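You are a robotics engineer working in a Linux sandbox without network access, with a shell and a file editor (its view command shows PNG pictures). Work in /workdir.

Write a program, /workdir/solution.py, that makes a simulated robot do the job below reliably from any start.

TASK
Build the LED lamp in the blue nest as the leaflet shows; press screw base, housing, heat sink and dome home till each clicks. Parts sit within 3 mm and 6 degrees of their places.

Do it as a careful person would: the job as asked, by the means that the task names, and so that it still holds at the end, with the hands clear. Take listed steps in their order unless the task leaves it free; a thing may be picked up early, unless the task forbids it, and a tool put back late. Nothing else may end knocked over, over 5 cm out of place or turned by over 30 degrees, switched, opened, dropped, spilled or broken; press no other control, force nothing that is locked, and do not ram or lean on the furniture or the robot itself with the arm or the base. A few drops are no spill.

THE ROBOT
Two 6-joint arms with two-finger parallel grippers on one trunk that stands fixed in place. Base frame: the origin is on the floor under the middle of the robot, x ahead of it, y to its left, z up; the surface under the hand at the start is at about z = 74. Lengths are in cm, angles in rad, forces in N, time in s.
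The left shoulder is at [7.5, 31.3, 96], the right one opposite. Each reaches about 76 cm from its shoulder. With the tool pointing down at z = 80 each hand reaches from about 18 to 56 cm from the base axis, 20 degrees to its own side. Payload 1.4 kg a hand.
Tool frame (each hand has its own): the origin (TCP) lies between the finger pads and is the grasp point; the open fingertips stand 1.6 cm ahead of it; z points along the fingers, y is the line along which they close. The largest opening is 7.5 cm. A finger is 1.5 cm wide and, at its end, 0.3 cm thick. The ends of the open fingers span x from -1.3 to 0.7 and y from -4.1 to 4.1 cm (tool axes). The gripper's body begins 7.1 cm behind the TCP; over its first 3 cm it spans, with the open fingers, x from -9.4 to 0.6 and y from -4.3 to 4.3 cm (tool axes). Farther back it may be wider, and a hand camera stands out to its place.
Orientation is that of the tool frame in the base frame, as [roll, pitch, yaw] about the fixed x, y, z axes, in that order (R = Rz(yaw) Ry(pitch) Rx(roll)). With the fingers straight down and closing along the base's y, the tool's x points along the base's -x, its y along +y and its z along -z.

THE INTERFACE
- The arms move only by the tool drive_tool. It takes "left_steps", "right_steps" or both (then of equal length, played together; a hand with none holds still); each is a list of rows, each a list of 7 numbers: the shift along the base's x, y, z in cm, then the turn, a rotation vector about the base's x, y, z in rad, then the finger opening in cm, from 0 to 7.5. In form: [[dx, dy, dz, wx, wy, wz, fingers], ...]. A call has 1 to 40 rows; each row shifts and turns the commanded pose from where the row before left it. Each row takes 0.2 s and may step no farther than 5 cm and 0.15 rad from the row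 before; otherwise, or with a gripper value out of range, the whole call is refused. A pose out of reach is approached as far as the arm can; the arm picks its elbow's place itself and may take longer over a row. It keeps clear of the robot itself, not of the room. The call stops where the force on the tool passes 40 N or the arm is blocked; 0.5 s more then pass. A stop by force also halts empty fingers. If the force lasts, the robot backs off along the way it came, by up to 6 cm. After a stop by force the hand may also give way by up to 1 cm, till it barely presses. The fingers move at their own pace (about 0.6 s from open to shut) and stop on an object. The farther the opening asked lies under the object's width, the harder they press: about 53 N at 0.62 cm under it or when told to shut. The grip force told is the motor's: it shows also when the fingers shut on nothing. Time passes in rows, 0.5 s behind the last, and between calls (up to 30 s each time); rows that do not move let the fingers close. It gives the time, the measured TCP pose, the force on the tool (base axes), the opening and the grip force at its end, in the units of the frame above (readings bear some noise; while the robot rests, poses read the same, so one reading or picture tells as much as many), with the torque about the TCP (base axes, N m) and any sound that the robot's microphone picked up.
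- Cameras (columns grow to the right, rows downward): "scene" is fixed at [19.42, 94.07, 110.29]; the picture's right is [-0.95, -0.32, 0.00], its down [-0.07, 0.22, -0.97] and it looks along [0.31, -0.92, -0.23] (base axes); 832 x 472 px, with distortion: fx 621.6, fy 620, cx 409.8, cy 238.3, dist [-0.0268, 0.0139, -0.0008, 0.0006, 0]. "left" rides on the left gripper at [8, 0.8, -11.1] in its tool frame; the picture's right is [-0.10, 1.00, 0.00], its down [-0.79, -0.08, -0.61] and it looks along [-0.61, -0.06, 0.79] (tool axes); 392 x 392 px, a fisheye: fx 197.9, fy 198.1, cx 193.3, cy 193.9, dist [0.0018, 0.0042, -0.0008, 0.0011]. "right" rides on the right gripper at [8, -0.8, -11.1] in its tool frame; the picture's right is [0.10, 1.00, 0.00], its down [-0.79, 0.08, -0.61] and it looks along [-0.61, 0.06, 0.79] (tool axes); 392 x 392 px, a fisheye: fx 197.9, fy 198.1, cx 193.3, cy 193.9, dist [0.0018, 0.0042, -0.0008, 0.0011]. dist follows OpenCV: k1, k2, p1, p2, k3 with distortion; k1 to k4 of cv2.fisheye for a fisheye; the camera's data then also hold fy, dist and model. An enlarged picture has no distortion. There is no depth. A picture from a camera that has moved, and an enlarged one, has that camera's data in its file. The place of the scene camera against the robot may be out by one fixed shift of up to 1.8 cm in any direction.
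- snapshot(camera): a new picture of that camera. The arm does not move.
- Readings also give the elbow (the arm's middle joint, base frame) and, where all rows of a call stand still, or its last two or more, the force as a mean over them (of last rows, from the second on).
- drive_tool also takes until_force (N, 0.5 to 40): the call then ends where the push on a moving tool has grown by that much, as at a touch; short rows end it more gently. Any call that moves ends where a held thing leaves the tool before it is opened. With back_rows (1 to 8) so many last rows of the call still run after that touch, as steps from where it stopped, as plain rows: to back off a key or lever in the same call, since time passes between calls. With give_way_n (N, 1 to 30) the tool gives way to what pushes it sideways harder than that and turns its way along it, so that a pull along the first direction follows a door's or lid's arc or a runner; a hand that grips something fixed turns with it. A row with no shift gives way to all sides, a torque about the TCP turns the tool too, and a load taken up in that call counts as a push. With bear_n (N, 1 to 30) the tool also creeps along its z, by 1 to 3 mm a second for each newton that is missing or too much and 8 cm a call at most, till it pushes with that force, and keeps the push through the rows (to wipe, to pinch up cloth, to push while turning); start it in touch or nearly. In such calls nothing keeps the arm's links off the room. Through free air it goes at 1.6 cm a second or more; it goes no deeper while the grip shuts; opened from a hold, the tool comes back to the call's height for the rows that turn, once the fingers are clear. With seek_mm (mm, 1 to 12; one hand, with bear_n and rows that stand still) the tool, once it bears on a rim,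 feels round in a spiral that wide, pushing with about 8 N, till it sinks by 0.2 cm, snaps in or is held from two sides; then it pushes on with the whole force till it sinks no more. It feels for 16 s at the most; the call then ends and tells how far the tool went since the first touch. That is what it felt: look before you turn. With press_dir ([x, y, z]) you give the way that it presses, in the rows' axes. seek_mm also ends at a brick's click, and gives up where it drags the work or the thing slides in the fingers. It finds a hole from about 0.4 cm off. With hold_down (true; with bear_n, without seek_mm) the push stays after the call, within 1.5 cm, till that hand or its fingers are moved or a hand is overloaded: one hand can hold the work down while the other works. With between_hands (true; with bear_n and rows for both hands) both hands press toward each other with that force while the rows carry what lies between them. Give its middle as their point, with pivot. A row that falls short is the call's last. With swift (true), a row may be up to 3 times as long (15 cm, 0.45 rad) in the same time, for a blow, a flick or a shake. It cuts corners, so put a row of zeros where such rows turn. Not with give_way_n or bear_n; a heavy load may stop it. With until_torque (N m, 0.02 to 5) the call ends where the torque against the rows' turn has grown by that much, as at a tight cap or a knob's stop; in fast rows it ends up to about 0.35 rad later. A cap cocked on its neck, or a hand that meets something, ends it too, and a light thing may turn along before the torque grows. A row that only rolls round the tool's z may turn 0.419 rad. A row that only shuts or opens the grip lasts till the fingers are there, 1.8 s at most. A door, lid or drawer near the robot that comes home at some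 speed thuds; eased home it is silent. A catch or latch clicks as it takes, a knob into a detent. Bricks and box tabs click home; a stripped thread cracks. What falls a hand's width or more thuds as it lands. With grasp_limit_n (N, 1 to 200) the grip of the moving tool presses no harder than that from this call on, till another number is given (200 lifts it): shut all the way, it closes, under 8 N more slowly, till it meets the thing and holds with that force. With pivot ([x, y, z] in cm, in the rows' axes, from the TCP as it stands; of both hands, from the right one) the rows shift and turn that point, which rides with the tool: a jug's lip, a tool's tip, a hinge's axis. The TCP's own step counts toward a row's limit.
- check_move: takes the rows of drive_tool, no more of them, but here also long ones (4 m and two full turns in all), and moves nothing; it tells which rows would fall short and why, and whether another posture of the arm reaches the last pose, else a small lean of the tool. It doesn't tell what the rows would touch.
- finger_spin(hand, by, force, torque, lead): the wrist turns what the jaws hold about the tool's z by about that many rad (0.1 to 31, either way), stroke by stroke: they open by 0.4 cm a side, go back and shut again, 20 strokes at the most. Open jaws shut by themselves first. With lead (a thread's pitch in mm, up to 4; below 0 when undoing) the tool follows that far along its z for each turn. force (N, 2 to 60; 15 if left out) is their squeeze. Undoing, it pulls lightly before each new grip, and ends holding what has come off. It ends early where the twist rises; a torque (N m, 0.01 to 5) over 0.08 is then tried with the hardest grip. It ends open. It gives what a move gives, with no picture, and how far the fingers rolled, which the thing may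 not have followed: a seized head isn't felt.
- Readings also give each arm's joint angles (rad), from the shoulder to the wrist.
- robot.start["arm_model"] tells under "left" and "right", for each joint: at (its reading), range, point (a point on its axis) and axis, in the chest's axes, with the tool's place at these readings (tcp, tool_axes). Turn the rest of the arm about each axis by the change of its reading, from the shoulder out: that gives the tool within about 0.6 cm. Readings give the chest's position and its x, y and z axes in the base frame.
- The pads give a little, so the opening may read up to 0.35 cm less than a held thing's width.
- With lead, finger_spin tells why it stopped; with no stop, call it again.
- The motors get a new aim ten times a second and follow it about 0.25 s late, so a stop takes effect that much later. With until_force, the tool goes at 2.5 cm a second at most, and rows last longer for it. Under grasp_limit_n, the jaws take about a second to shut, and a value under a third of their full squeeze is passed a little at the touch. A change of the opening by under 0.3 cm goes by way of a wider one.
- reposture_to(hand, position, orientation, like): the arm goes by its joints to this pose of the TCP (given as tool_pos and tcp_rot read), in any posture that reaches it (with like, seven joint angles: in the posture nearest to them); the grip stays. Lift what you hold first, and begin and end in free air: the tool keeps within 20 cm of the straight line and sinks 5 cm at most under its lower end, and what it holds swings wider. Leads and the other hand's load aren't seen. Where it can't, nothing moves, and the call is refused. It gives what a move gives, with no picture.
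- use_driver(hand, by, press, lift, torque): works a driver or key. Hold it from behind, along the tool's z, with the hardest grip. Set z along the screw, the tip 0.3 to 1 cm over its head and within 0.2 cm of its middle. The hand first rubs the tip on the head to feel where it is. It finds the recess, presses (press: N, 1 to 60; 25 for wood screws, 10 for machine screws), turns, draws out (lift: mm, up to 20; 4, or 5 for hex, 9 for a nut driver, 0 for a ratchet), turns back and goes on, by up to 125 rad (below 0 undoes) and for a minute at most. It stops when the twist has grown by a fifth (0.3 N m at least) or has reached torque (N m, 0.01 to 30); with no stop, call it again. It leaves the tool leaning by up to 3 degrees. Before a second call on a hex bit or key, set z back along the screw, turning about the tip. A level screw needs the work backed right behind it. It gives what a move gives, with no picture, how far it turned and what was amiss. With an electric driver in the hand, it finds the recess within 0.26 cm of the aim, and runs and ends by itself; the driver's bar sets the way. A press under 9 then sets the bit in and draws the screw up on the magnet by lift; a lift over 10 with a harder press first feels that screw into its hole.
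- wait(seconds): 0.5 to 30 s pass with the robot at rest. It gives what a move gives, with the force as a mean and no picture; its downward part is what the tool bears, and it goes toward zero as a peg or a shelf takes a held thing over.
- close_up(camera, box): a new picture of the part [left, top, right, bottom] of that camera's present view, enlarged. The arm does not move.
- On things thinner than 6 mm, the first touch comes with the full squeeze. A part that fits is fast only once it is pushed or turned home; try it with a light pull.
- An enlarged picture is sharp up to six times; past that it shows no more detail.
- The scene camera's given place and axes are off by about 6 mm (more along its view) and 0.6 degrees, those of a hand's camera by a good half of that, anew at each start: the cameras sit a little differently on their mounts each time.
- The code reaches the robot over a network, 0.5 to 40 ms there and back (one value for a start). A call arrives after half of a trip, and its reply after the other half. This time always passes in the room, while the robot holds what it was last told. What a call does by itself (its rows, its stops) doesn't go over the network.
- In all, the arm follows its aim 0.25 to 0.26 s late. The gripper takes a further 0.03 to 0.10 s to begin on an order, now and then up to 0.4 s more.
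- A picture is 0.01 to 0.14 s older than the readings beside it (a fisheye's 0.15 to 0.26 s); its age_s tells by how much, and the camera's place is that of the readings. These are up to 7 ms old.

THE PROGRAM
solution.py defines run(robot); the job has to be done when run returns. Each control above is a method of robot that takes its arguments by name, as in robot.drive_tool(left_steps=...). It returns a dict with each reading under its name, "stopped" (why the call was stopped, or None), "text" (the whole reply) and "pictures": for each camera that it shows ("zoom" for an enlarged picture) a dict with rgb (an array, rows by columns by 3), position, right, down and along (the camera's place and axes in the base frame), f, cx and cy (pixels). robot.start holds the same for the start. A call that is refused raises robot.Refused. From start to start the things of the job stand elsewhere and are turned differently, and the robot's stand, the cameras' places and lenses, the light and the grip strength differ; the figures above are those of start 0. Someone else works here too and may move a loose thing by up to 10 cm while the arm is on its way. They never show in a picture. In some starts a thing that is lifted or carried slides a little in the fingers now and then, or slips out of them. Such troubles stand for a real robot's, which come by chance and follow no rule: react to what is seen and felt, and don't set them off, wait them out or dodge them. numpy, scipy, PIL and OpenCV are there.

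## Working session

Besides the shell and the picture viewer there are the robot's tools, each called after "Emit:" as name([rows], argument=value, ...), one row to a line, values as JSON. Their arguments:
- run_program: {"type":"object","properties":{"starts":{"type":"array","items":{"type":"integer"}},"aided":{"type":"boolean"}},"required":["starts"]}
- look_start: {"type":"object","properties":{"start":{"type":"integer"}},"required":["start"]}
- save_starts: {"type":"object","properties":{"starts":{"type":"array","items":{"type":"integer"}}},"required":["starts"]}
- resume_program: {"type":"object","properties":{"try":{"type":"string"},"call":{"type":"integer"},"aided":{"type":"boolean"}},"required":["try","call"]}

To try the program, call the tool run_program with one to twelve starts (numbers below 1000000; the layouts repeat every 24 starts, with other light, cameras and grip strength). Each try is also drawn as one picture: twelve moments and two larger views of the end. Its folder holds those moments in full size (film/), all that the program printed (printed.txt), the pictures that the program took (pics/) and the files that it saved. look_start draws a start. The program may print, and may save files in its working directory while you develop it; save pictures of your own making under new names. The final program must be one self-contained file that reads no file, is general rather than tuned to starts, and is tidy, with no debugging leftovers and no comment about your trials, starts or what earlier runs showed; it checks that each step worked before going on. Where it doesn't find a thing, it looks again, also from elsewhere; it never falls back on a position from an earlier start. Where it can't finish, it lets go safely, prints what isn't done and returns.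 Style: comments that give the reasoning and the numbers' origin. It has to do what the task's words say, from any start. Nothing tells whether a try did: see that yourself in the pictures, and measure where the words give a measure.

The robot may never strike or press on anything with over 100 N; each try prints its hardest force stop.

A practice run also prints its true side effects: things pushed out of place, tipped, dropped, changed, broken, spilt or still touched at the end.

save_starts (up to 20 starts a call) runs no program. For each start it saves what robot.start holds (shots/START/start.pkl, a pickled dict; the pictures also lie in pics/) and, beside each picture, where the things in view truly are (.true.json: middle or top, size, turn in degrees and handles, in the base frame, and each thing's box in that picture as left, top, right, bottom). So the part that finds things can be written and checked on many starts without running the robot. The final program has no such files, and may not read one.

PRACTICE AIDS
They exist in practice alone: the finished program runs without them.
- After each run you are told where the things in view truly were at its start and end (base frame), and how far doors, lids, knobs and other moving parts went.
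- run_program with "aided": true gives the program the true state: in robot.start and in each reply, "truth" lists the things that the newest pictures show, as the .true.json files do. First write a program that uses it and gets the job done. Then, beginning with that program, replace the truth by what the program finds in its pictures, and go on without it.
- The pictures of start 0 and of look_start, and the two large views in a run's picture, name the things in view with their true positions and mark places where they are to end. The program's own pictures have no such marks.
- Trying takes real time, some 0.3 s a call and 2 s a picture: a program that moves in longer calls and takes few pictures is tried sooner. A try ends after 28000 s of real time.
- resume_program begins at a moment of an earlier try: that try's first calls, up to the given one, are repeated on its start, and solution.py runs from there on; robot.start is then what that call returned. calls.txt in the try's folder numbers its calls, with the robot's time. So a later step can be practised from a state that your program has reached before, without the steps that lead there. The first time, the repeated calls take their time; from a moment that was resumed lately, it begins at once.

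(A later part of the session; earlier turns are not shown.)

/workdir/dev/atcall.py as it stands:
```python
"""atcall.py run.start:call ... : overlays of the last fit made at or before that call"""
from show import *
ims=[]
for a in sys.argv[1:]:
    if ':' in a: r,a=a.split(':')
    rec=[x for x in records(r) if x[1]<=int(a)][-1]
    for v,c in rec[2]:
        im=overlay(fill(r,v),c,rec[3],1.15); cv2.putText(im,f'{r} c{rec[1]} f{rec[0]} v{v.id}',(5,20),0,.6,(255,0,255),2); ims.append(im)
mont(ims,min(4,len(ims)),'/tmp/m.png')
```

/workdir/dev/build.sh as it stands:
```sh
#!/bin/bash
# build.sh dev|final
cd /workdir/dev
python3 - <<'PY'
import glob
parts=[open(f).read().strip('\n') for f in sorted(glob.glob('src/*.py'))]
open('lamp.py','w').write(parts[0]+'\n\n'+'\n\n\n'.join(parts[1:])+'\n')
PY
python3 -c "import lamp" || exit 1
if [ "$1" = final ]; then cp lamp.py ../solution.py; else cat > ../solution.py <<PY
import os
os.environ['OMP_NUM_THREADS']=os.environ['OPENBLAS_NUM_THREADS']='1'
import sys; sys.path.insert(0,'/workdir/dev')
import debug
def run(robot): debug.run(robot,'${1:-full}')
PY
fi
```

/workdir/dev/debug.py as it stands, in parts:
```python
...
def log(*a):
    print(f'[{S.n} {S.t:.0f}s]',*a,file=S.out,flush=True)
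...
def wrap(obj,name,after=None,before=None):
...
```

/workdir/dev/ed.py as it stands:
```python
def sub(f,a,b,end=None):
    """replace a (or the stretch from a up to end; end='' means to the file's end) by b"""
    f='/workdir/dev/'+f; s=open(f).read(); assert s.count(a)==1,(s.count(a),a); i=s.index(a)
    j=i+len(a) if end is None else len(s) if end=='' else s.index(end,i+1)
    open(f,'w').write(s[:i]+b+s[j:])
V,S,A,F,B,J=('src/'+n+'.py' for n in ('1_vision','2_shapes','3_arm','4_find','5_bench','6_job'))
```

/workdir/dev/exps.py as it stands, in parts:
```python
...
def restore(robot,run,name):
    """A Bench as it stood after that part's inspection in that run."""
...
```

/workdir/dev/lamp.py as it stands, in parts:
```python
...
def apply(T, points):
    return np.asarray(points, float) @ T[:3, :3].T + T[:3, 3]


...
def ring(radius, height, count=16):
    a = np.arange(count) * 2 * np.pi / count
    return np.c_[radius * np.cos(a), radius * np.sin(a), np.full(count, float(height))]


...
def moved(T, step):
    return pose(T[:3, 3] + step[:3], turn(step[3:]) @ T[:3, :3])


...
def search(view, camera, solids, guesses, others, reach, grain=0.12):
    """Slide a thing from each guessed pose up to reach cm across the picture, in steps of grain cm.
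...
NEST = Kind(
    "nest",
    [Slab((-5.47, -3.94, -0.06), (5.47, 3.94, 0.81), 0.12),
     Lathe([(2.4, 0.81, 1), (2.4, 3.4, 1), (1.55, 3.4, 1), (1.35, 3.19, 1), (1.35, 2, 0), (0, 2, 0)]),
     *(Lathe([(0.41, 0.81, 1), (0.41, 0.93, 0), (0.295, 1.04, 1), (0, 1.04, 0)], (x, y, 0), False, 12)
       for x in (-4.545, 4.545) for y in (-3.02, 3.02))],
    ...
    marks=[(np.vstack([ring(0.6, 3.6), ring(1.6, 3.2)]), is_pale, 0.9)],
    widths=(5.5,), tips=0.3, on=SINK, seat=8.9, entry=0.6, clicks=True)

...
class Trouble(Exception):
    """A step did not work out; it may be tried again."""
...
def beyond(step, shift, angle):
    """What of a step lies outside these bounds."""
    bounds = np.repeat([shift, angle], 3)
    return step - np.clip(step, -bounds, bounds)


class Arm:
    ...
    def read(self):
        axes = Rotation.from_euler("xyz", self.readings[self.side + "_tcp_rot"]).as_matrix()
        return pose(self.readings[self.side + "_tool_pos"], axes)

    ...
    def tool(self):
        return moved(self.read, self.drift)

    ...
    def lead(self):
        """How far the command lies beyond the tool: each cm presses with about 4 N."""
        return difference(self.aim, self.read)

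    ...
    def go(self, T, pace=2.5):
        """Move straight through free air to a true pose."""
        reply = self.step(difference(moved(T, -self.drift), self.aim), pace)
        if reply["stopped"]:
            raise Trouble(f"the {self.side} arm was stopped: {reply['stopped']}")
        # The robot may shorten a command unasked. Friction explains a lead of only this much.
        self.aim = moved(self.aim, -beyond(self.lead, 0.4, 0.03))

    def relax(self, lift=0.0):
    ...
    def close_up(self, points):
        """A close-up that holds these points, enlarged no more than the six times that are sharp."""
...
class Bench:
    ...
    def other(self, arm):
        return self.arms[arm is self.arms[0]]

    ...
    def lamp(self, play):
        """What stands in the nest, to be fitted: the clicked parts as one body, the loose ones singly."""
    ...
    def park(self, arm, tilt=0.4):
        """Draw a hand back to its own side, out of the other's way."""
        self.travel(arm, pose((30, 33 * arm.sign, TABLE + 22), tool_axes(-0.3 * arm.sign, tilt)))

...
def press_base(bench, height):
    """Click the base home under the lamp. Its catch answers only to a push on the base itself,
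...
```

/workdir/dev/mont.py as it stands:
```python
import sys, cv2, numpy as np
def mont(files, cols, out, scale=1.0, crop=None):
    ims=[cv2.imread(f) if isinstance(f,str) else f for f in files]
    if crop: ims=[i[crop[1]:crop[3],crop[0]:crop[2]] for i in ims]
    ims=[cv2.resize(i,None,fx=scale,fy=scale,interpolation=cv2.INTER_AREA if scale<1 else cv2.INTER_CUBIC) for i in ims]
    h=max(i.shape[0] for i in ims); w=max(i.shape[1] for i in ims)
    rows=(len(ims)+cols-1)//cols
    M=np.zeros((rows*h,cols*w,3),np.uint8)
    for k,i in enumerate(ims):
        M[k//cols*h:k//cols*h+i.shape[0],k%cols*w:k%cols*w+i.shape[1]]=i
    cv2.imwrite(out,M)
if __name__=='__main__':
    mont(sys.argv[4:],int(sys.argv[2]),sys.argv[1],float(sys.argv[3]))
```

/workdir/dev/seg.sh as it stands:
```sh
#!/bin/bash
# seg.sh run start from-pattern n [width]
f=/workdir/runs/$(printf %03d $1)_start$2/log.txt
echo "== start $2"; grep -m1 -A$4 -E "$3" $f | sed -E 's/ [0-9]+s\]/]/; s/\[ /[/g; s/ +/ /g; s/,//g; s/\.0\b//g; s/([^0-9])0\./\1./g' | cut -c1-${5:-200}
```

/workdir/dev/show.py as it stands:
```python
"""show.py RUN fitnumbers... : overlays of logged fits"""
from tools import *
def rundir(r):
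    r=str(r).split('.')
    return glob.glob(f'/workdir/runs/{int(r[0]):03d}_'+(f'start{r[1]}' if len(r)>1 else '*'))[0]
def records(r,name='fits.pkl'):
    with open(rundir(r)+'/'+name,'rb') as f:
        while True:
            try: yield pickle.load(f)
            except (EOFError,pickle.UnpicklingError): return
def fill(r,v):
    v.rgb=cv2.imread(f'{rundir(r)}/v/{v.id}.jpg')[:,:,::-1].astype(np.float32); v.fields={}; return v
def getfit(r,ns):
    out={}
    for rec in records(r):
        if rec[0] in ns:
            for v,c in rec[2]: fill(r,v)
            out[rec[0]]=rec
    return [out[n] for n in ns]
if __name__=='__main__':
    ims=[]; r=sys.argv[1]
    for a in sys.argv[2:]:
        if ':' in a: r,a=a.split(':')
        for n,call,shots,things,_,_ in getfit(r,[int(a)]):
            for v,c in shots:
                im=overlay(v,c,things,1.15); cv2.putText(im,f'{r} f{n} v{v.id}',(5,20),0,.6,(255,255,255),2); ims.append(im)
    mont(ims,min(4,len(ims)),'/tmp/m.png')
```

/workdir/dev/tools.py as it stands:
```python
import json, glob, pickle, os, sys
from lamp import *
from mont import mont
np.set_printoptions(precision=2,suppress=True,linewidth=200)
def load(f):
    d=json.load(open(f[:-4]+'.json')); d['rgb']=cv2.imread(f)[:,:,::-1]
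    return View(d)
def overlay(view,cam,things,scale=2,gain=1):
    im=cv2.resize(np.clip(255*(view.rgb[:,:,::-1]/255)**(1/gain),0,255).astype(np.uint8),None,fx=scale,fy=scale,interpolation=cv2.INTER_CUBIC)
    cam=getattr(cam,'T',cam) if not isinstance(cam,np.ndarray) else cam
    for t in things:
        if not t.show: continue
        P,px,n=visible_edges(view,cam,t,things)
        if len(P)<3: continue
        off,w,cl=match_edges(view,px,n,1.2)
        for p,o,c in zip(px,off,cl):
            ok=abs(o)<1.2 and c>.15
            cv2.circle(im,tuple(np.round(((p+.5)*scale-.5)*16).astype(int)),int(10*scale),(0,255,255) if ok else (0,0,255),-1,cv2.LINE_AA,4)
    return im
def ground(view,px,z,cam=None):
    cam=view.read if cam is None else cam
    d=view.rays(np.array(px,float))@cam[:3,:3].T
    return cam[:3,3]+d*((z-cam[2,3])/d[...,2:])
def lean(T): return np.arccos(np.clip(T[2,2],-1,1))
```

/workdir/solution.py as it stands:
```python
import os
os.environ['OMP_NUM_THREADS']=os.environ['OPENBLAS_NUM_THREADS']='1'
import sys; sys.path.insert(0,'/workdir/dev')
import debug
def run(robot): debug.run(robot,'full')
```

```bash
cd /workdir/dev && for s in "27 80" "27 83" "26 49"; do ./seg.sh $s "TOOK heat sink" 7 130; done; ./seg.sh 27 80 "^.37[6-9] " 9 130
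```

```text
== start 80
[340] TOOK heat sink [.04 .13] 5.28
[341] REPLY drive_tool stopped in row 5 (right hand): the held thing left the tool; the commanded pose is now the measured one ['s
[341] go right [.00 .00 .00] [.00 .00 .00] [53.43 -17.18 78.43]
[341] TROUBLE the right arm was stopped: stopped in row 5 (right hand): the held thing left the tool; the commanded pose is now th
[343] TROUBLE the heat sink has slipped out of the fingers
[345] RELEASE heat sink
[348] go right [.09 .08 .53] [.15 -.55 -.00] [53.45 -17.30 81.31]
[349] go right [.02 .04 .27] [.09 -.33 -.00] [53.43 -17.34 83.96]
== start 83
[371] TOOK heat sink [.04 -.05] 5.28
[372] REPLY drive_tool stopped in row 5 (right hand): the held thing left the tool; the commanded pose is now the measured one ['s
[372] go right [.00 .00 .00] [.00 .00 .00] [51.91 6.99 79.13]
[372] TROUBLE the right arm was stopped: stopped in row 5 (right hand): the held thing left the tool; the commanded pose is now th
[373] REPLY drive_tool stopped in row 1 (right hand): the held thing left the tool; the commanded pose is now the measured one ['s
[374] TROUBLE the heat sink has slipped out of the fingers
[376] RELEASE heat sink
[379] go right [.04 .10 .69] [.30 -.43 -.06] [51.70 6.72 81.16]
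== start 49
[285] TOOK heat sink [.08 .04] 5.22
[286] REPLY drive_tool stopped in row 5 (left hand): the held thing left the tool; the commanded pose is now the measured one ['st
[286] TROUBLE the left arm was stopped: stopped in row 5 (left hand): the held thing left the tool; the commanded pose is now the 
[288] TROUBLE the heat sink has slipped out of the fingers
[290] RELEASE heat sink
[297] find_nest left True [-.05 -.06 -.07] [2.23 .89 -.30] [45.97 -5.64 74.00] lean[.00 .00] yaw-89.8 f169 .78
[298] identify [33.00 2.50] .89 heat sink [33.19 2.40 74.38] TRUE [33.4 2.8] z74 tilt0 yaw0 f172 heasi:.89/74.4 diobo:.00/75.8 dif
[299] identify [26.50 -9.25] 1.00 diffuser dome [26.53 -9.87 74.09] TRUE [26.7 -9.1] z74 tilt0 yaw-170 f175 heasi:.00/74.6 diobo:.
== start 80
[377] sight heasi:.92/74.1 [53.34 -18.11 74.07] lean[-1.62 .06] yaw0 tool [52.86 -18.19 76.33] TRUE [53.8 -17.2] z74 tilt0 yaw-98 
[377] ROUND heat sink [.05 -.09]
[380] sight heasi:.92/74.1 [53.31 -18.17 74.11] lean[-1.63 .08] yaw0 tool [52.86 -18.27 76.39] TRUE [53.8 -17.3] z74 tilt0 yaw-98 
[380] TOOK heat sink [.02 -.08] 5.28
[381] go right [.20 .05 .57] [.08 -.69 -.16] [53.28 -17.52 78.27]
[381] PICKED heat sink 5.28 37
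[382] REPLY drive_tool stopped in row 10 (right hand): the held thing left the tool; the commanded pose is now the measured one ['
[382] go right [.00 .00 .00] [.00 .00 .00] [53.12 -17.39 88.39]
[382] TROUBLE the right arm was stopped: stopped in row 10 (right hand): the held thing left the tool; the commanded pose is now t
[384] TROUBLE the heat sink has slipped out of the fingers
```

```bash
cd /workdir/dev && cat > helds.py <<'E'
import sys,glob,re,collections
for d in sorted(glob.glob('/workdir/runs/0'+sys.argv[1]+'_*')):
    out=[];first=False
    for l in open(d+'/log.txt'):
        m=re.search(r'PLAN (\w+) (\w+).*tilt (\d+)',l)
        if m: p=(m[1] if m[1]=='diode' else m[2])[:2]
        if 'TOOK' in l: first=True; ab=float(re.search(r'(\S+)\] \S+$',l)[1])
        if 'slipped' in l: out.append('SLIP')
        if '] meas' in l and first:
            first=False; v=[float(x) for x in re.search(r'held \[(.*?)\]',l)[1].split()]; r=re.search(r'rot \[(.*?)\]',l)[1].split(',')
            out.append(f'{p}{(v[0]**2+v[2]**2)**.5-ab:.1f}')
    print(d.split('/')[-1].replace('_start','.'),*out)
E
python3 helds.py '2[567]'; for d in ../runs/027_*; do grep -B1 -E "\] go \w+ \[[^]]*[1-9][0-9]?\.[0-9]+" $d/log.txt | cut -c1-120 | sed "s/^/${d: -2} /"; done | head -40
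```

```text
025.24 ba3.5 ho4.5 sl4.8
025.28 ba3.5 ho4.5 sl4.9 bo6.4 SLIP si2.5 di2.1 do2.0
025.31 ba3.5 ho4.5 sl4.8 bo6.3 si2.5 di2.1 do2.0
025.32 ba3.7 ho4.5 sl4.9 bo6.5 si2.5 di2.1 do2.0
025.35 ba3.5
025.51 ba3.5 ho4.4 sl4.8 bo6.3 si2.5 di2.1 do2.0
026.24 ba3.5 ho4.5 sl4.9 bo6.5 si2.5 si2.4 di2.1 do2.0
026.35 ba3.6 ho4.5 sl4.9 bo6.4 si2.5 di2.1 do2.0
026.49 ba3.5 ho4.4 sl4.9 bo6.4 SLIP si2.4 di2.5 do2.0
026.50
026.52 ba3.5 ho4.5 sl5.1 bo6.4 si2.4 di2.1 do2.0
026.53 ba3.5 ho4.5 sl4.9 bo6.4 si2.5 di2.1 do2.0
026.54 ba3.5 ho4.5 sl4.9 bo6.4 si2.5 di2.1 do2.0
026.55 ba3.5 ho4.5 sl4.9 bo6.4 si2.4 di2.1 do2.0
026.56 ba3.4 ho4.5 sl4.9 bo6.4 si2.5 di2.1 do2.0
026.57
026.58 ba3.5 ho4.4 sl4.9 bo6.4 si2.5 di2.1 do2.0
026.59 ba3.5 ho4.5 sl4.8 bo6.4 si2.5 di2.1 do2.0
027.72 ba3.5 ho4.5 sl4.9 bo6.5 si2.5 di2.1 do2.0
027.73 ba3.5 ho4.4 sl5.0 bo6.4 si2.5 di2.1 do2.0
027.74 ba3.5 ho4.4 sl4.9 bo6.4 si2.5 si2.4 si2.4 si2.4 si2.4 si2.4 di2.1 do2.0
027.75 ba3.5 ba3.4 ho4.5 sl4.8 bo6.5 si2.5 di2.1 do2.0
027.76 ba3.5 ho4.5 sl4.9 bo6.3 si2.4 di2.1 do2.0
027.77 ba3.5 ho4.5 sl4.9 bo6.3 si2.5 di2.1 do2.0
027.78 ba3.5 ho4.5 sl4.9 bo6.3 si2.5 di2.1 do1.9
027.79 ba3.5 ho4.4 sl4.8 bo6.3 si2.5 di2.1 do2.0
027.80 ba3.6 ho4.5 sl4.9 bo6.5 SLIP SLIP si2.4 di2.1 do2.0
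027.81 ba3.5 ho4.5 sl4.9 bo6.3 si2.5 di2.1 do2.0
027.82 ba3.5 ho4.4 sl4.9 bo6.4 si2.5 di2.5 do2.0
027.83 ba3.5 ho4.4 sl4.8 bo6.4 SLIP si2.5 di2.1 do2.0
76 [32 33s] PICKED screw base 2.51 36.9
76 [33 35s] go left [ 0.40 -0.19  1.04] [-0.47 -1.05  0.03] [63.62  5.73 85.08]
76 --
76 [110 104s] go left [ 0.09 -0.09  0.26] [-0.12 -0.16  0.06] [57.05  5.06 86.67]
76 [112 106s] go left [ 0.36 -1.52  0.43] [-0.88 -1.32  0.23] [56.86  0.41 85.09]
76 --
76 [200 195s] TOOK driver sleeve [0.15 0.14] 1.96
76 [201 197s] go left [ 0.44 -0.05  1.04] [-0.28 -0.47  0.19] [51.71 -6.52 81.50]
76 --
76 [312 304s] PLAN heat sink right yaw 27 tilt 33 endyaw 40
76 [313 308s] go left [-15.67  15.71   4.08] [-3.63  7.13 45.05] [46.06 17.93 92.23]
76 --
76 [333 334s] go right [-0.09 -0.07 -0.11] [-0.07  0.40  0.50] [50.21 10.05 89.74]
76 [334 336s] go left [ 2.31 -0.43  0.61] [-0.63 -3.92  2.42] [38.88 19.88 88.05]
78 [428 397s] go right [ 0.03 -0.15 -0.18] [-0.14  0.19 -0.18] [ 30.17 -32.34  96.38]
78 [429 400s] go left [ 0.50 -0.32  1.18] [-0.83 -1.24 -0.41] [60.90 -1.54 87.40]
78 --
78 [448 417s] PICKED diffuser dome 5.26 34.9
78 [449 420s] go left [ 0.47 -0.19  1.27] [-0.56 -1.02 -0.01] [61.24 -1.59 87.59]
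```

```bash
cd /workdir/dev && export OMP_NUM_THREADS=1; python3 atcall.py 27.80:340 380 27.83:371 26.49:285 27.77:$(grep "TOOK heat" ../runs/027_start77/log.txt | sed 's/\[//; s/ .*//') 291 27.74:307
```

```text
(no output)
```

View /tmp/m.png

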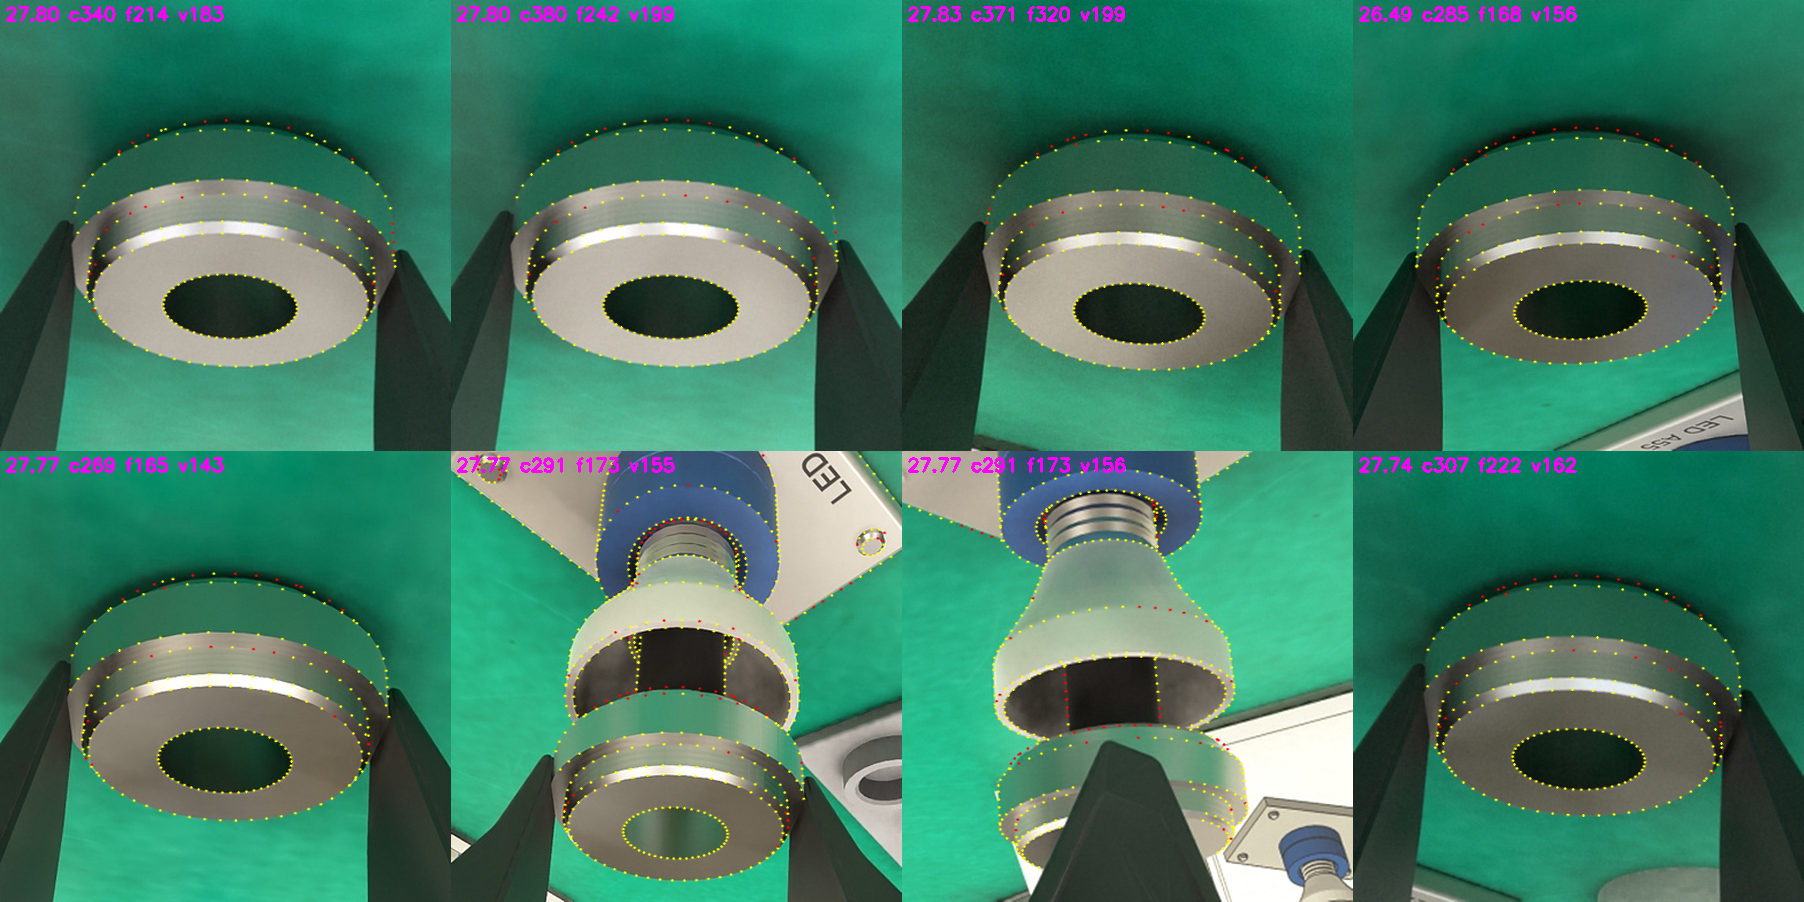

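```bash
cd /workdir/dev && grep -E "PLAN driver board" ../runs/027_start76/log.txt; grep -E "^\[(30[0-9]|31[0-6]|33[2-6]) " ../runs/027_start76/log.txt | grep -v -E "meas|NOMATCH" | cut -c1-150; sed -n 312,314p ../runs/027_start76/calls.txt; for s in "26 49" "27 82"; do ./seg.sh $s "PLAN diode" 40 130 | grep -E "==|PLAN|TOOK|meas" | head -5; done; python3 - <<'E'
import pickle
s=pickle.load(open('/workdir/runs/027_start76/start.pkl','rb')); print(s['arm_model']['left'])
E
```

```text
[238 228s] PLAN driver board left yaw 75 tilt 27 endyaw -94
[303 296s] RELEASE driver board
[306 300s] go left [ 0.01 -0.05  0.33] [-0.01 -0.10 -0.06] [51.51  9.39 85.94]
[308 303s] go left [ 0.14 -0.03  0.49] [-0.06 -0.05 -0.03] [51.44  9.41 88.67]
[310 304s] sight_nest left True [-0.35 -0.59 -0.28] [-1.23  5.65 -0.29] f175 0.85
[312 304s] INSPECT driver board True off[ 0.04 -0.20 -0.03] rot[-0.64 -0.52  0.18] [-0.02  0.23  4.78] lean[ 0.55 -0.40] yaw-179.7 TRUE [51.2, 10.0] z
[312 304s] PLAN heat sink right yaw 27 tilt 33 endyaw 40
[313 308s] go left [-15.67  15.71   4.08] [-3.63  7.13 45.05] [46.06 17.93 92.23]
[314 311s] go right [ 0.07 -0.54  0.24] [ 0.31 -0.15 -0.09] [ 35.66 -11.96  88.81]
[315 314s] go right [ 0.15 -0.24 -0.15] [ 0.13  0.27 -0.06] [ 35.58 -12.26  81.15]
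[316 314s] sight heasi:0.87/74.1 [ 39.08 -15.14  74.12] lean[-1.10  1.04] yaw0.0 tool [ 36.25 -14.15  80.48] TRUE [38.6, -13.6] z74.0 tilt0 yaw59.0 f1
[332 330s] go right [ 0.24 -0.17  0.37] [ 0.20 -0.67 -0.16] [ 37.25 -13.35  89.31]
[333 334s] go right [-0.09 -0.07 -0.11] [-0.07  0.40  0.50] [50.21 10.05 89.74]
[334 336s] go left [ 2.31 -0.43  0.61] [-0.63 -3.92  2.42] [38.88 19.88 88.05]
[335 337s] go left [ 0.73 -0.46  0.14] [-0.50 -1.45  1.79] [40.46 19.91 87.72]
[336 337s] sight_nest left True [ 0.15 -0.37 -0.23] [-2.69  4.96 -1.17] f185 0.96
312 305.1 s close_up
313 307.7 s drive_tool
314 311.3 s drive_tool
== start 49
[363] PLAN diode board left yaw -13 tilt 27 endyaw -1
[378] TOOK diode board [.08 -.04] 1.52
[387] meas [.22 -.05] h2.67 rot [1.1 -1.8 -.5] lead [-.01 .03 -.21] F [-2 0 0] held [.78 -.01 2.34] o1.48 L.3 f223 142/150 95/106 
[391] meas [-.00 -.06] h1.88 rot [.1 -.2 -.5] lead [-.12 -.03 -.34] F [-2 1 0] held [.79 .00 2.32] o1.48 L.3 f225 143/150 93/101 4
== start 82
[364] PLAN diode board left yaw -30 tilt 27 endyaw 0
[381] TOOK diode board [.11 -.03] 1.51
[390] meas [.31 -.02] h2.45 rot [.9 0 -.4] lead [.01 -.13 -.12] F [-3 0 -1] held [.80 -.00 2.31] o1.51 L.2 f229 121/143 90/100 523
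[394] meas [-.02 -.02] h1.33 rot [.4 -.2 -.1] lead [.05 -.01 .63] F [6 -1 1] held [.80 .00 2.30] o1.51 L.2 f231 139/144 86/98 419/
{'at': [-0.79203, 0.06493, 0.0, 1.8113, 1.25856, 1.57446, -0.79238], 'range': [[-2.58309, 3.01942], [-1.53589, 2.05949], [0.0, 0.0], [0.03491, 3.05433], [-1.53589, 1.53589], [0.03491, 3.10669], [-2.05949, 2.05949]], 'point': [[6.0, 30.0, -4.09], [7.41, 31.42, 0.0], [7.41, 31.42, 0.0], [8.61, 32.64, 26.34], [26.29, 50.56, 24.7], [29.1, 53.41, 17.33], [26.33, 50.62, 13.77]], 'axis': [[0.0, 0.0, -1.0], [-0.7118, 0.7024, 0.0], [0.0, 0.0, 0.0], [-0.7118, 0.7024, 0.0], [-0.7118, 0.7024, 0.0], [0.7024, 0.7118, 0.0069], [-0.0022, -0.0076, 1.0]], 'slides': [False, False, False, False, False, False, False], 'tcp': [21.96, 50.72, 0.66], 'tool_axes': [[-1.0, 0.0004, -0.0022], [0.0003, 1.0, 0.0076], [0.0022, 0.0076, -1.0]]}
```

```bash
cd /workdir/dev && ./seg.sh 27 78 "PRESS 4.05" 200 130 | grep -E "PRESS|heard|TROU|False|go " | awk '{printf "%s | ", $0} /PRESSED/{print ""}' | sed -E 's/go (l|r)[a-z]+ \[[^]]*\] \[[^]]*\]/\1/g' | cut -c1-700; cat exps.py; ls ../runs/027_start78/
```

```text
[527] PRESS 4.05 | [528] l [30.05 33.06 97.11] | [529] r [43.67 -2.76 90.27] | [530] r [29.90 -32.55 96.40] | [531] l [50.98 19.92 91.43] | [532] l [51.02 19.86 87.93] | [535] l [51.26 16.03 82.16] | [545] r [50.96 -.03 91.19] | [546] r [51.07 -.02 87.76] | [549] r [50.92 3.83 82.26] | [600] l [50.67 14.84 80.08] | [601] l [50.67 19.80 87.14] | [603] r [50.82 4.73 80.09] | [604] r [50.94 -.21 87.06] | [605] PRESSED 4.05 no | 
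[605] PRESS 3.85 | [606] l [50.84 19.55 90.67] | [607] l [30.09 32.90 96.66] | [608] r [50.68 -.32 90.57] | [609] r [30.22 -32.61 96.70] | [610] l [51.08 20.01 91.42] | [611] l [50.94 19.94 88.03] | [614] l [50.99 15.98 82.22] | [630] r [51.18 -.46 91.36] | [631] r [51.19 -.35 88.03] | [634] r [51.00 4.01 82.52] | [684] l [51.01 15.02 80.20] | [685] l [50.80 20.07 86.96] | [687] r [50.90 4.66 80.00] | [688] r [50.90 -.15 86.93] | [689] PRESSED 3.85 no | 
[689] PRESS 4.25 | [690] l [50.98 19.90 90.78] | [691] l [30.13 33.11 96.71] | [692] r [50.81 -.07 90.89] | [693] r [30.23 -32.66 96.96] | [694] l [51.13 20.39 91.34] | [695] l [51.09 20.38 88.12] | [698] l [51.04 16.10 82.15] | [718] r [51.10 -.47 91.64] | [719] r [51.33 -.36 88.18] | [722] r [50.91 4.03 82.27] | [770] l [50.92 15.15 80.08] | [771] l [51.05 20.20 87.33] | [773] r [50.84 4.82 80.00] | [774] r [51.01 -.05 87.16] | [775] PRESSED 4.25 no | 
[775] PRESS 4.05 | [776] l [51.21 20.03 90.70] | [777] l [30.26 33.23 96.70] | [778] r [50.77 -.01 90.59] | [779] r [30.36 -32.52 96.56] | [780] l [51.15 20.33 91.36] | [781] l [51.33 20.32 88.12] | [784] l [51.27 15.99 82.07] | [796] r [51.34 -.34 91.43] | [797] r [51.30 -.33 88.09] | [800] r [50.84 3.98 82.11] | [823] REPLY drive_tool None ['heard: snap'] ['heard'] | [826] l [51.27 15.07 80.56] | [827] l [51.09 20.27 87.18] | [829] r [50.97 4.95 79.94] | [830] r [50.93 -.09 87.00] | [831] PRESSED 4.05 [] | 
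[832] l [51.18 20.15 90.48] | [833] l [30.20 33.24 96.71] | [834] r [50.98 .03 90.95] | [835] r [30.40 -32.55 96.63] | 
from debug import *
def lampz(t): return ' '.join(f"{x['name'].split()[-1]} {x['centre']} t{x['tilt']}" for x in t if x['name'] in ('screw base','lamp housing'))
def restore(robot,run,name):
    """A Bench as it stood after that part's inspection in that run."""
    now=dict(robot.start)
    robot.start=pickle.load(open(f'/workdir/runs/{run}/start.pkl','rb')); job=Bench(robot); job.arms[0].readings.update(now)
    with open(f'/workdir/runs/{run}/state.pkl','rb') as f:
        while True:
            n,part,where,arms,caught=pickle.load(f)
            if part==name: break
    kinds={k.name:k for k in (*PARTS,NEST,HOLDER)}
    job.where.update({kinds[k]:v for k,v in where.items()}); job.caught={kinds[k] for k in caught}
    for a,s in zip(job.arms,arms): a.mount,a.drift,a.aim,a.fingers,a.drift_at_nest=s
    job.done=list(PARTS[:PARTS.index(kinds[name])+1])
    return job
calls.txt
film
film.png
fits.pkl
log.txt
pics
printed.txt
solution.py
start.pkl
state.pkl
v
```

```bash
cd /workdir/dev && python3 - <<'E'
from ed import *
sub(A,'''    bounds = np.repeat([shift, angle], 3)
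''','''    bounds = np.r_[np.ones(3) * shift, np.ones(3) * angle]
''')
sub(A,'''        # The robot may shorten a command unasked. Friction explains a lead of only this much.
        self.aim = moved(self.aim, -beyond(self.lead, 0.4, 0.03))
''','''        if np.linalg.norm(self.lead[:3]) > 3:  # the robot has kept it clear of its other arm
            self.aim = self.read
            raise Trouble(f"the {self.side} arm fell short")
        # The robot may shorten a command unasked. Friction explains a lead of only this much.
        self.aim = moved(self.aim, -beyond(self.lead, (0.4, 0.4, 0.75), 0.03))
''')
sub(B,'''        """Draw a hand back to its own side, out of the other's way."""
''','''        """Draw a hand back to its own side; first the other, if that stands in its way."""
        x, y = (self.other(arm).tool - arm.tool)[:2, 3]
        if x < -8 and arm.sign * y > -6:
            self.park(self.other(arm))
''')
sub(S,'seat=8.9, entry=0.6','seat=8.96, entry=0.55')
E
cat >> exps.py <<'E'
def press(P):
    run=open('/workdir/dev/which').read().strip()
    b=restore(P,run,'diffuser dome'); n=b.where[NEST][:3,3]
    def after(r,a,*x):
        if all(np.linalg.norm(q.tool[:3,3]-n)<7 for q in b.arms):
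            log('ST',a.side[0],*[f"{apply(q.tool,(0.05,0,1.55))-n} {q.lead[:3]} {np.array(q.readings[q.side+'_contact_force']).round(0).tolist()} |" for q in b.arms],S.truth['lamp housing']['yaw'],S.truth['lamp housing']['tilt'])
            S.k=getattr(S,'k',0)+1
            if S.k%4==0:
                vs=[q.close_up(n+np.vstack([ring(3,3),ring(3,6)])) for q in b.arms]; log('PIC',*[v.id for v in vs])
    wrap(Arm,'step',after)
    lamp.press_base(b,4.05)
E
echo 027_start78 > which; ./build.sh press
```

```text
(no output)
```

Emit:
resume_program(try="027_start78", call=527, aided=true)

```text
start 78: the program ran to its end; ended at 579 s after 107 calls; force stops 0; side effects: none; picture: runs/028_start78/film.png
truly, at the start (base frame, cm): driver sleeve middle [48.7, -17.2, 76.2], turned 99.0 degrees; driver board middle [38.4, 24.4, 77.7], turned -63.0 degrees; diode board middle [36.1, 29.0, 76.3], turned -63.0 degrees; screw base middle [54.0, 1.4, 75.3], turned -164.0 degrees; lamp housing middle [62.9, 16.5, 76.1], turned 38.0 degrees; heat sink middle [38.0, 8.3, 75.0], turned -52.0 degrees; diffuser dome middle [62.1, -1.7, 75.9], turned -120.0 degrees; parts holder middle [38.4, 24.4, 75.0], turned -63.0 degrees
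truly, at the end (base frame, cm): driver sleeve middle [51.0, 10.0, 81.1], turned 108.0 degrees; driver board middle [51.1, 10.1, 81.8], turned -73.0 degrees; diode board middle [51.0, 10.0, 84.2], turned -73.0 degrees; screw base middle [51.0, 10.0, 77.4], turned -129.0 degrees; lamp housing middle [51.0, 10.0, 80.0], turned 45.0 degrees; heat sink middle [51.0, 10.0, 82.6], turned -21.0 degrees; diffuser dome middle [51.0, 10.0, 84.9], turned -107.0 degrees; parts holder middle [38.4, 24.4, 75.0], turned -63.0 degrees; leaflet middle [80.7, 4.3, 87.3], turned -88.0 degrees
real 122s cpu 3s done 7
```

```bash
cd /workdir/dev && ls -d ../runs/028*; grep -E "ST |PIC|heard|PRESS" ../runs/028*/log.txt | sed -E 's/ [0-9]+s\]/]/; s/\[ /[/g; s/ +/ /g; s/,//g; s/\.0\b//g; s/([^0-9])0\./\1./g'
```

```text
../runs/028_start78
[0] PRESS 4.05
[32] ST r [.07 1.55 4.10] [.08 .20 -.12] [0 -0 0] | [-.20 -2.17 4.64] [.21 -.00 -.47] [-2 -2 1] | 23 0
[34] ST r [.07 1.55 4.10] [.08 .20 -.12] [-1 -1 -1] | [-.20 -1.69 4.08] [.10 .05 -.30] [-12 -5 2] | 23 0
[36] ST r [.08 1.55 4.10] [.07 .20 -.12] [-0 0 -0] | [-.14 -1.74 3.90] [.24 -.08 -.43] [-8 -3 1] | 23 0
[38] ST r [.08 1.55 4.10] [.07 .20 -.12] [-1 -0 -0] | [-.01 -1.50 3.81] [.18 -.20 -.35] [12 6 -2] | 25 1
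[40] PIC 17 18
[42] ST r [.08 1.55 4.11] [.07 .20 -.13] [-1 0 -0] | [-.07 -1.62 3.73] [.25 -.17 -.00] [-2 -0 1] | 25 0
[44] ST r [.08 1.55 4.11] [.07 .20 -.13] [-0 -0 -1] | [-.09 -1.58 3.75] [.35 -.17 .34] [3 1 -1] | 25 0
[46] ST r [.09 1.55 4.11] [.06 .20 -.13] [0 0 -1] | [-.12 -1.71 3.94] [.48 -.04 .48] [7 3 -2] | 25 0
[48] ST r [.09 1.55 4.12] [.06 .20 -.14] [-0 -1 -0] | [.00 -1.63 4.07] [.42 -.06 .27] [-2 0 0] | 25 0
[50] PIC 23 24
[52] ST l [.09 1.31 4.15] [.06 .24 -.17] [2 2 -1] | [.00 -1.60 4.17] [.42 -.07 .25] [-2 -1 0] | 25 0
[53] ST r [.07 1.37 4.11] [.08 .18 -.13] [2 2 -1] | [.16 -1.43 4.45] [.27 -.04 -.04] [-3 -2 -0] | 27 3
[54] ST l [.06 1.32 4.08] [.09 .03 -.10] [2 1 -1] | [.16 -1.43 4.45] [.27 -.04 -.04] [-4 -2 1] | 28 2
[55] ST r [.06 1.32 4.08] [.09 .03 -.10] [2 2 0] | [.13 -1.33 4.43] [.30 .06 -.02] [-3 -2 1] | 29 3
[57] PIC 26 27
[58] ST l [.06 1.30 4.10] [.09 -.15 -.12] [2 1 0] | [.13 -1.33 4.44] [.30 .06 -.03] [-4 -2 0] | 29 4
[59] ST r [.06 1.31 4.08] [.09 -.16 -.10] [1 2 0] | [.20 -1.26 4.53] [.23 .19 -.12] [9 3 -1] | 30 5
[60] ST l [.05 1.28 4.08] [.10 -.32 -.10] [3 3 -1] | [.19 -1.29 4.45] [.24 .22 -.04] [-2 -2 0] | 30 5
[61] ST r [.05 1.29 4.07] [.10 -.33 -.09] [2 1 0] | [.20 -1.27 4.42] [.23 .40 -.01] [-1 -2 1] | 31 5
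[63] PIC 28 29
[64] ST l [.03 1.27 4.04] [.12 -.51 -.07] [3 4 0] | [.21 -1.28 4.44] [.22 .41 -.03] [-3 -2 1] | 31 5
[65] ST r [.03 1.30 4.04] [.12 -.54 -.07] [1 3 -1] | [.27 -1.21 4.47] [.16 .54 -.06] [-4 -4 0] | 32 7
[66] ST l [.02 1.27 4.03] [.13 -.71 -.06] [2 3 0] | [.27 -1.21 4.48] [.16 .54 -.07] [-3 -3 1] | 33 7
[67] ST r [.03 1.30 3.99] [.12 -.74 -.02] [2 2 -1] | [.41 -1.10 4.47] [.02 .62 -.06] [6 -1 0] | 39 8
[69] PIC 30 31
[70] ST l [.22 1.24 3.75] [-.06 -.87 .21] [2 3 -0] | [.42 -1.12 4.46] [.01 .64 -.05] [-3 -4 1] | 39 8
[71] ST r [.21 1.25 3.70] [-.05 -.87 .25] [1 3 -0] | [.42 -1.07 4.43] [.01 .79 -.02] [-5 -5 3] | 39 8
[72] ST l [.22 1.24 3.69] [-.06 -1.06 .26] [0 4 -1] | [.44 -1.07 4.47] [-.01 .79 -.06] [-3 -4 1] | 40 8
[73] ST r [.22 1.25 3.67] [-.06 -1.07 .28] [-0 4 -1] | [.43 -1.04 4.49] [-.00 .96 -.09] [-4 -5 2] | 40 9
[75] PIC 32 33
[76] ST l [.29 1.26 3.62] [-.12 -1.08 .08] [-0 4 -0] | [.43 -1.03 4.50] [-.00 .95 -.10] [-4 -5 1] | 40 9
[77] ST r [.29 1.28 3.60] [-.12 -1.10 .09] [-1 4 -0] | [.43 -1.05 4.37] [-.00 .97 -.21] [-5 -5 2] | 40 9
[78] ST l [.31 1.27 3.57] [-.14 -1.09 -.13] [0 4 2] | [.43 -1.05 4.40] [-.00 .97 -.24] [2 -3 2] | 41 9
[79] ST r [.31 1.27 3.58] [-.14 -1.09 -.14] [0 5 1] | [.45 -1.05 4.40] [-.02 .97 -.49] [4 -1 1] | 41 9
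[81] PIC 34 35
[82] ST l [.30 1.26 3.52] [-.13 -1.08 -.33] [2 4 3] | [.44 -1.05 4.39] [-.01 .97 -.48] [-1 -3 3] | 41 9
[83] ST r [.31 1.26 3.55] [-.14 -1.08 -.36] [-1 4 2] | [.47 -1.04 4.35] [-.04 .96 -.70] [-5 -5 3] | 41 9
[84] ST l [.31 1.26 3.52] [-.14 -1.08 -.58] [-2 4 3] | [.48 -1.04 4.35] [-.05 .96 -.70] [-5 -5 3] | 41 9
[85] ST r [.31 1.26 3.53] [-.14 -1.08 -.59] [-2 4 3] | [.48 -1.03 4.33] [-.05 .95 -.93] [-3 -6 4] | 41 10
[87] PIC 36 37
[88] ST l [.31 1.26 3.51] [-.14 -1.08 -.82] [-2 4 4] | [.49 -1.03 4.33] [-.06 .95 -.93] [-2 -5 4] | 41 10
[89] ST r [.31 1.26 3.52] [-.14 -1.08 -.83] [-2 4 3] | [.57 -1.07 4.07] [-.14 .99 -.91] [-6 -6 3] | 42 9
[90] ST l [.30 1.26 3.51] [-.13 -1.08 -1.06] [-2 5 5] | [.58 -1.05 4.09] [-.15 .97 -.93] [-3 -5 3] | 42 9
[91] ST r [.31 1.26 3.51] [-.14 -1.08 -1.06] [-2 5 3] | [.60 -1.11 3.86] [-.16 1.03 -.95] [-11 -10 5] | 42 9
[93] PIC 38 39
[94] ST l [.31 1.27 3.48] [-.14 -1.09 -1.28] [-2 4 5] | [.62 -1.11 3.83] [-.18 1.03 -.92] [-4 -4 3] | 42 9
[95] ST r [.32 1.25 3.51] [-.15 -1.08 -1.30] [-1 5 3] | [.72 -1.12 3.58] [-.28 1.05 -.92] [-5 -7 4] | 43 10
[96] ST l [.37 1.21 3.48] [-.20 -1.04 -1.52] [-4 4 5] | [.72 -1.13 3.54] [-.28 1.06 -.88] [-2 -5 2] | 42 11
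[97] ST r [.38 1.21 3.49] [-.21 -1.04 -1.53] [-3 4 5] | [.70 -1.12 3.52] [-.26 1.05 -1.11] [-5 -7 4] | 42 10
[99] PIC 40 41
[100] ST l [.38 1.32 3.62] [-.14 -.26 -.28] [4 2 -1] | [.70 -1.12 3.54] [-.26 1.05 -1.13] [-4 -6 4] | 42 10
[101] ST r [.35 1.33 3.57] [-.12 -.27 -.23] [-1 2 1] | [.73 -1.20 3.63] [-.18 .25 -.22] [6 2 0] | 42 9
[107] PRESSED 4.05 no
```

```bash
cd /workdir/dev && python3 - <<'E'
from tools import *
ims=[cv2.resize(cv2.imread(f'/workdir/runs/028_start78/v/{i}.jpg'),(450,450)) for i in (23,28,32,40,24,29,33,41)]
mont(ims,4,'/tmp/m.png')
E
```

```text
(no output)
```

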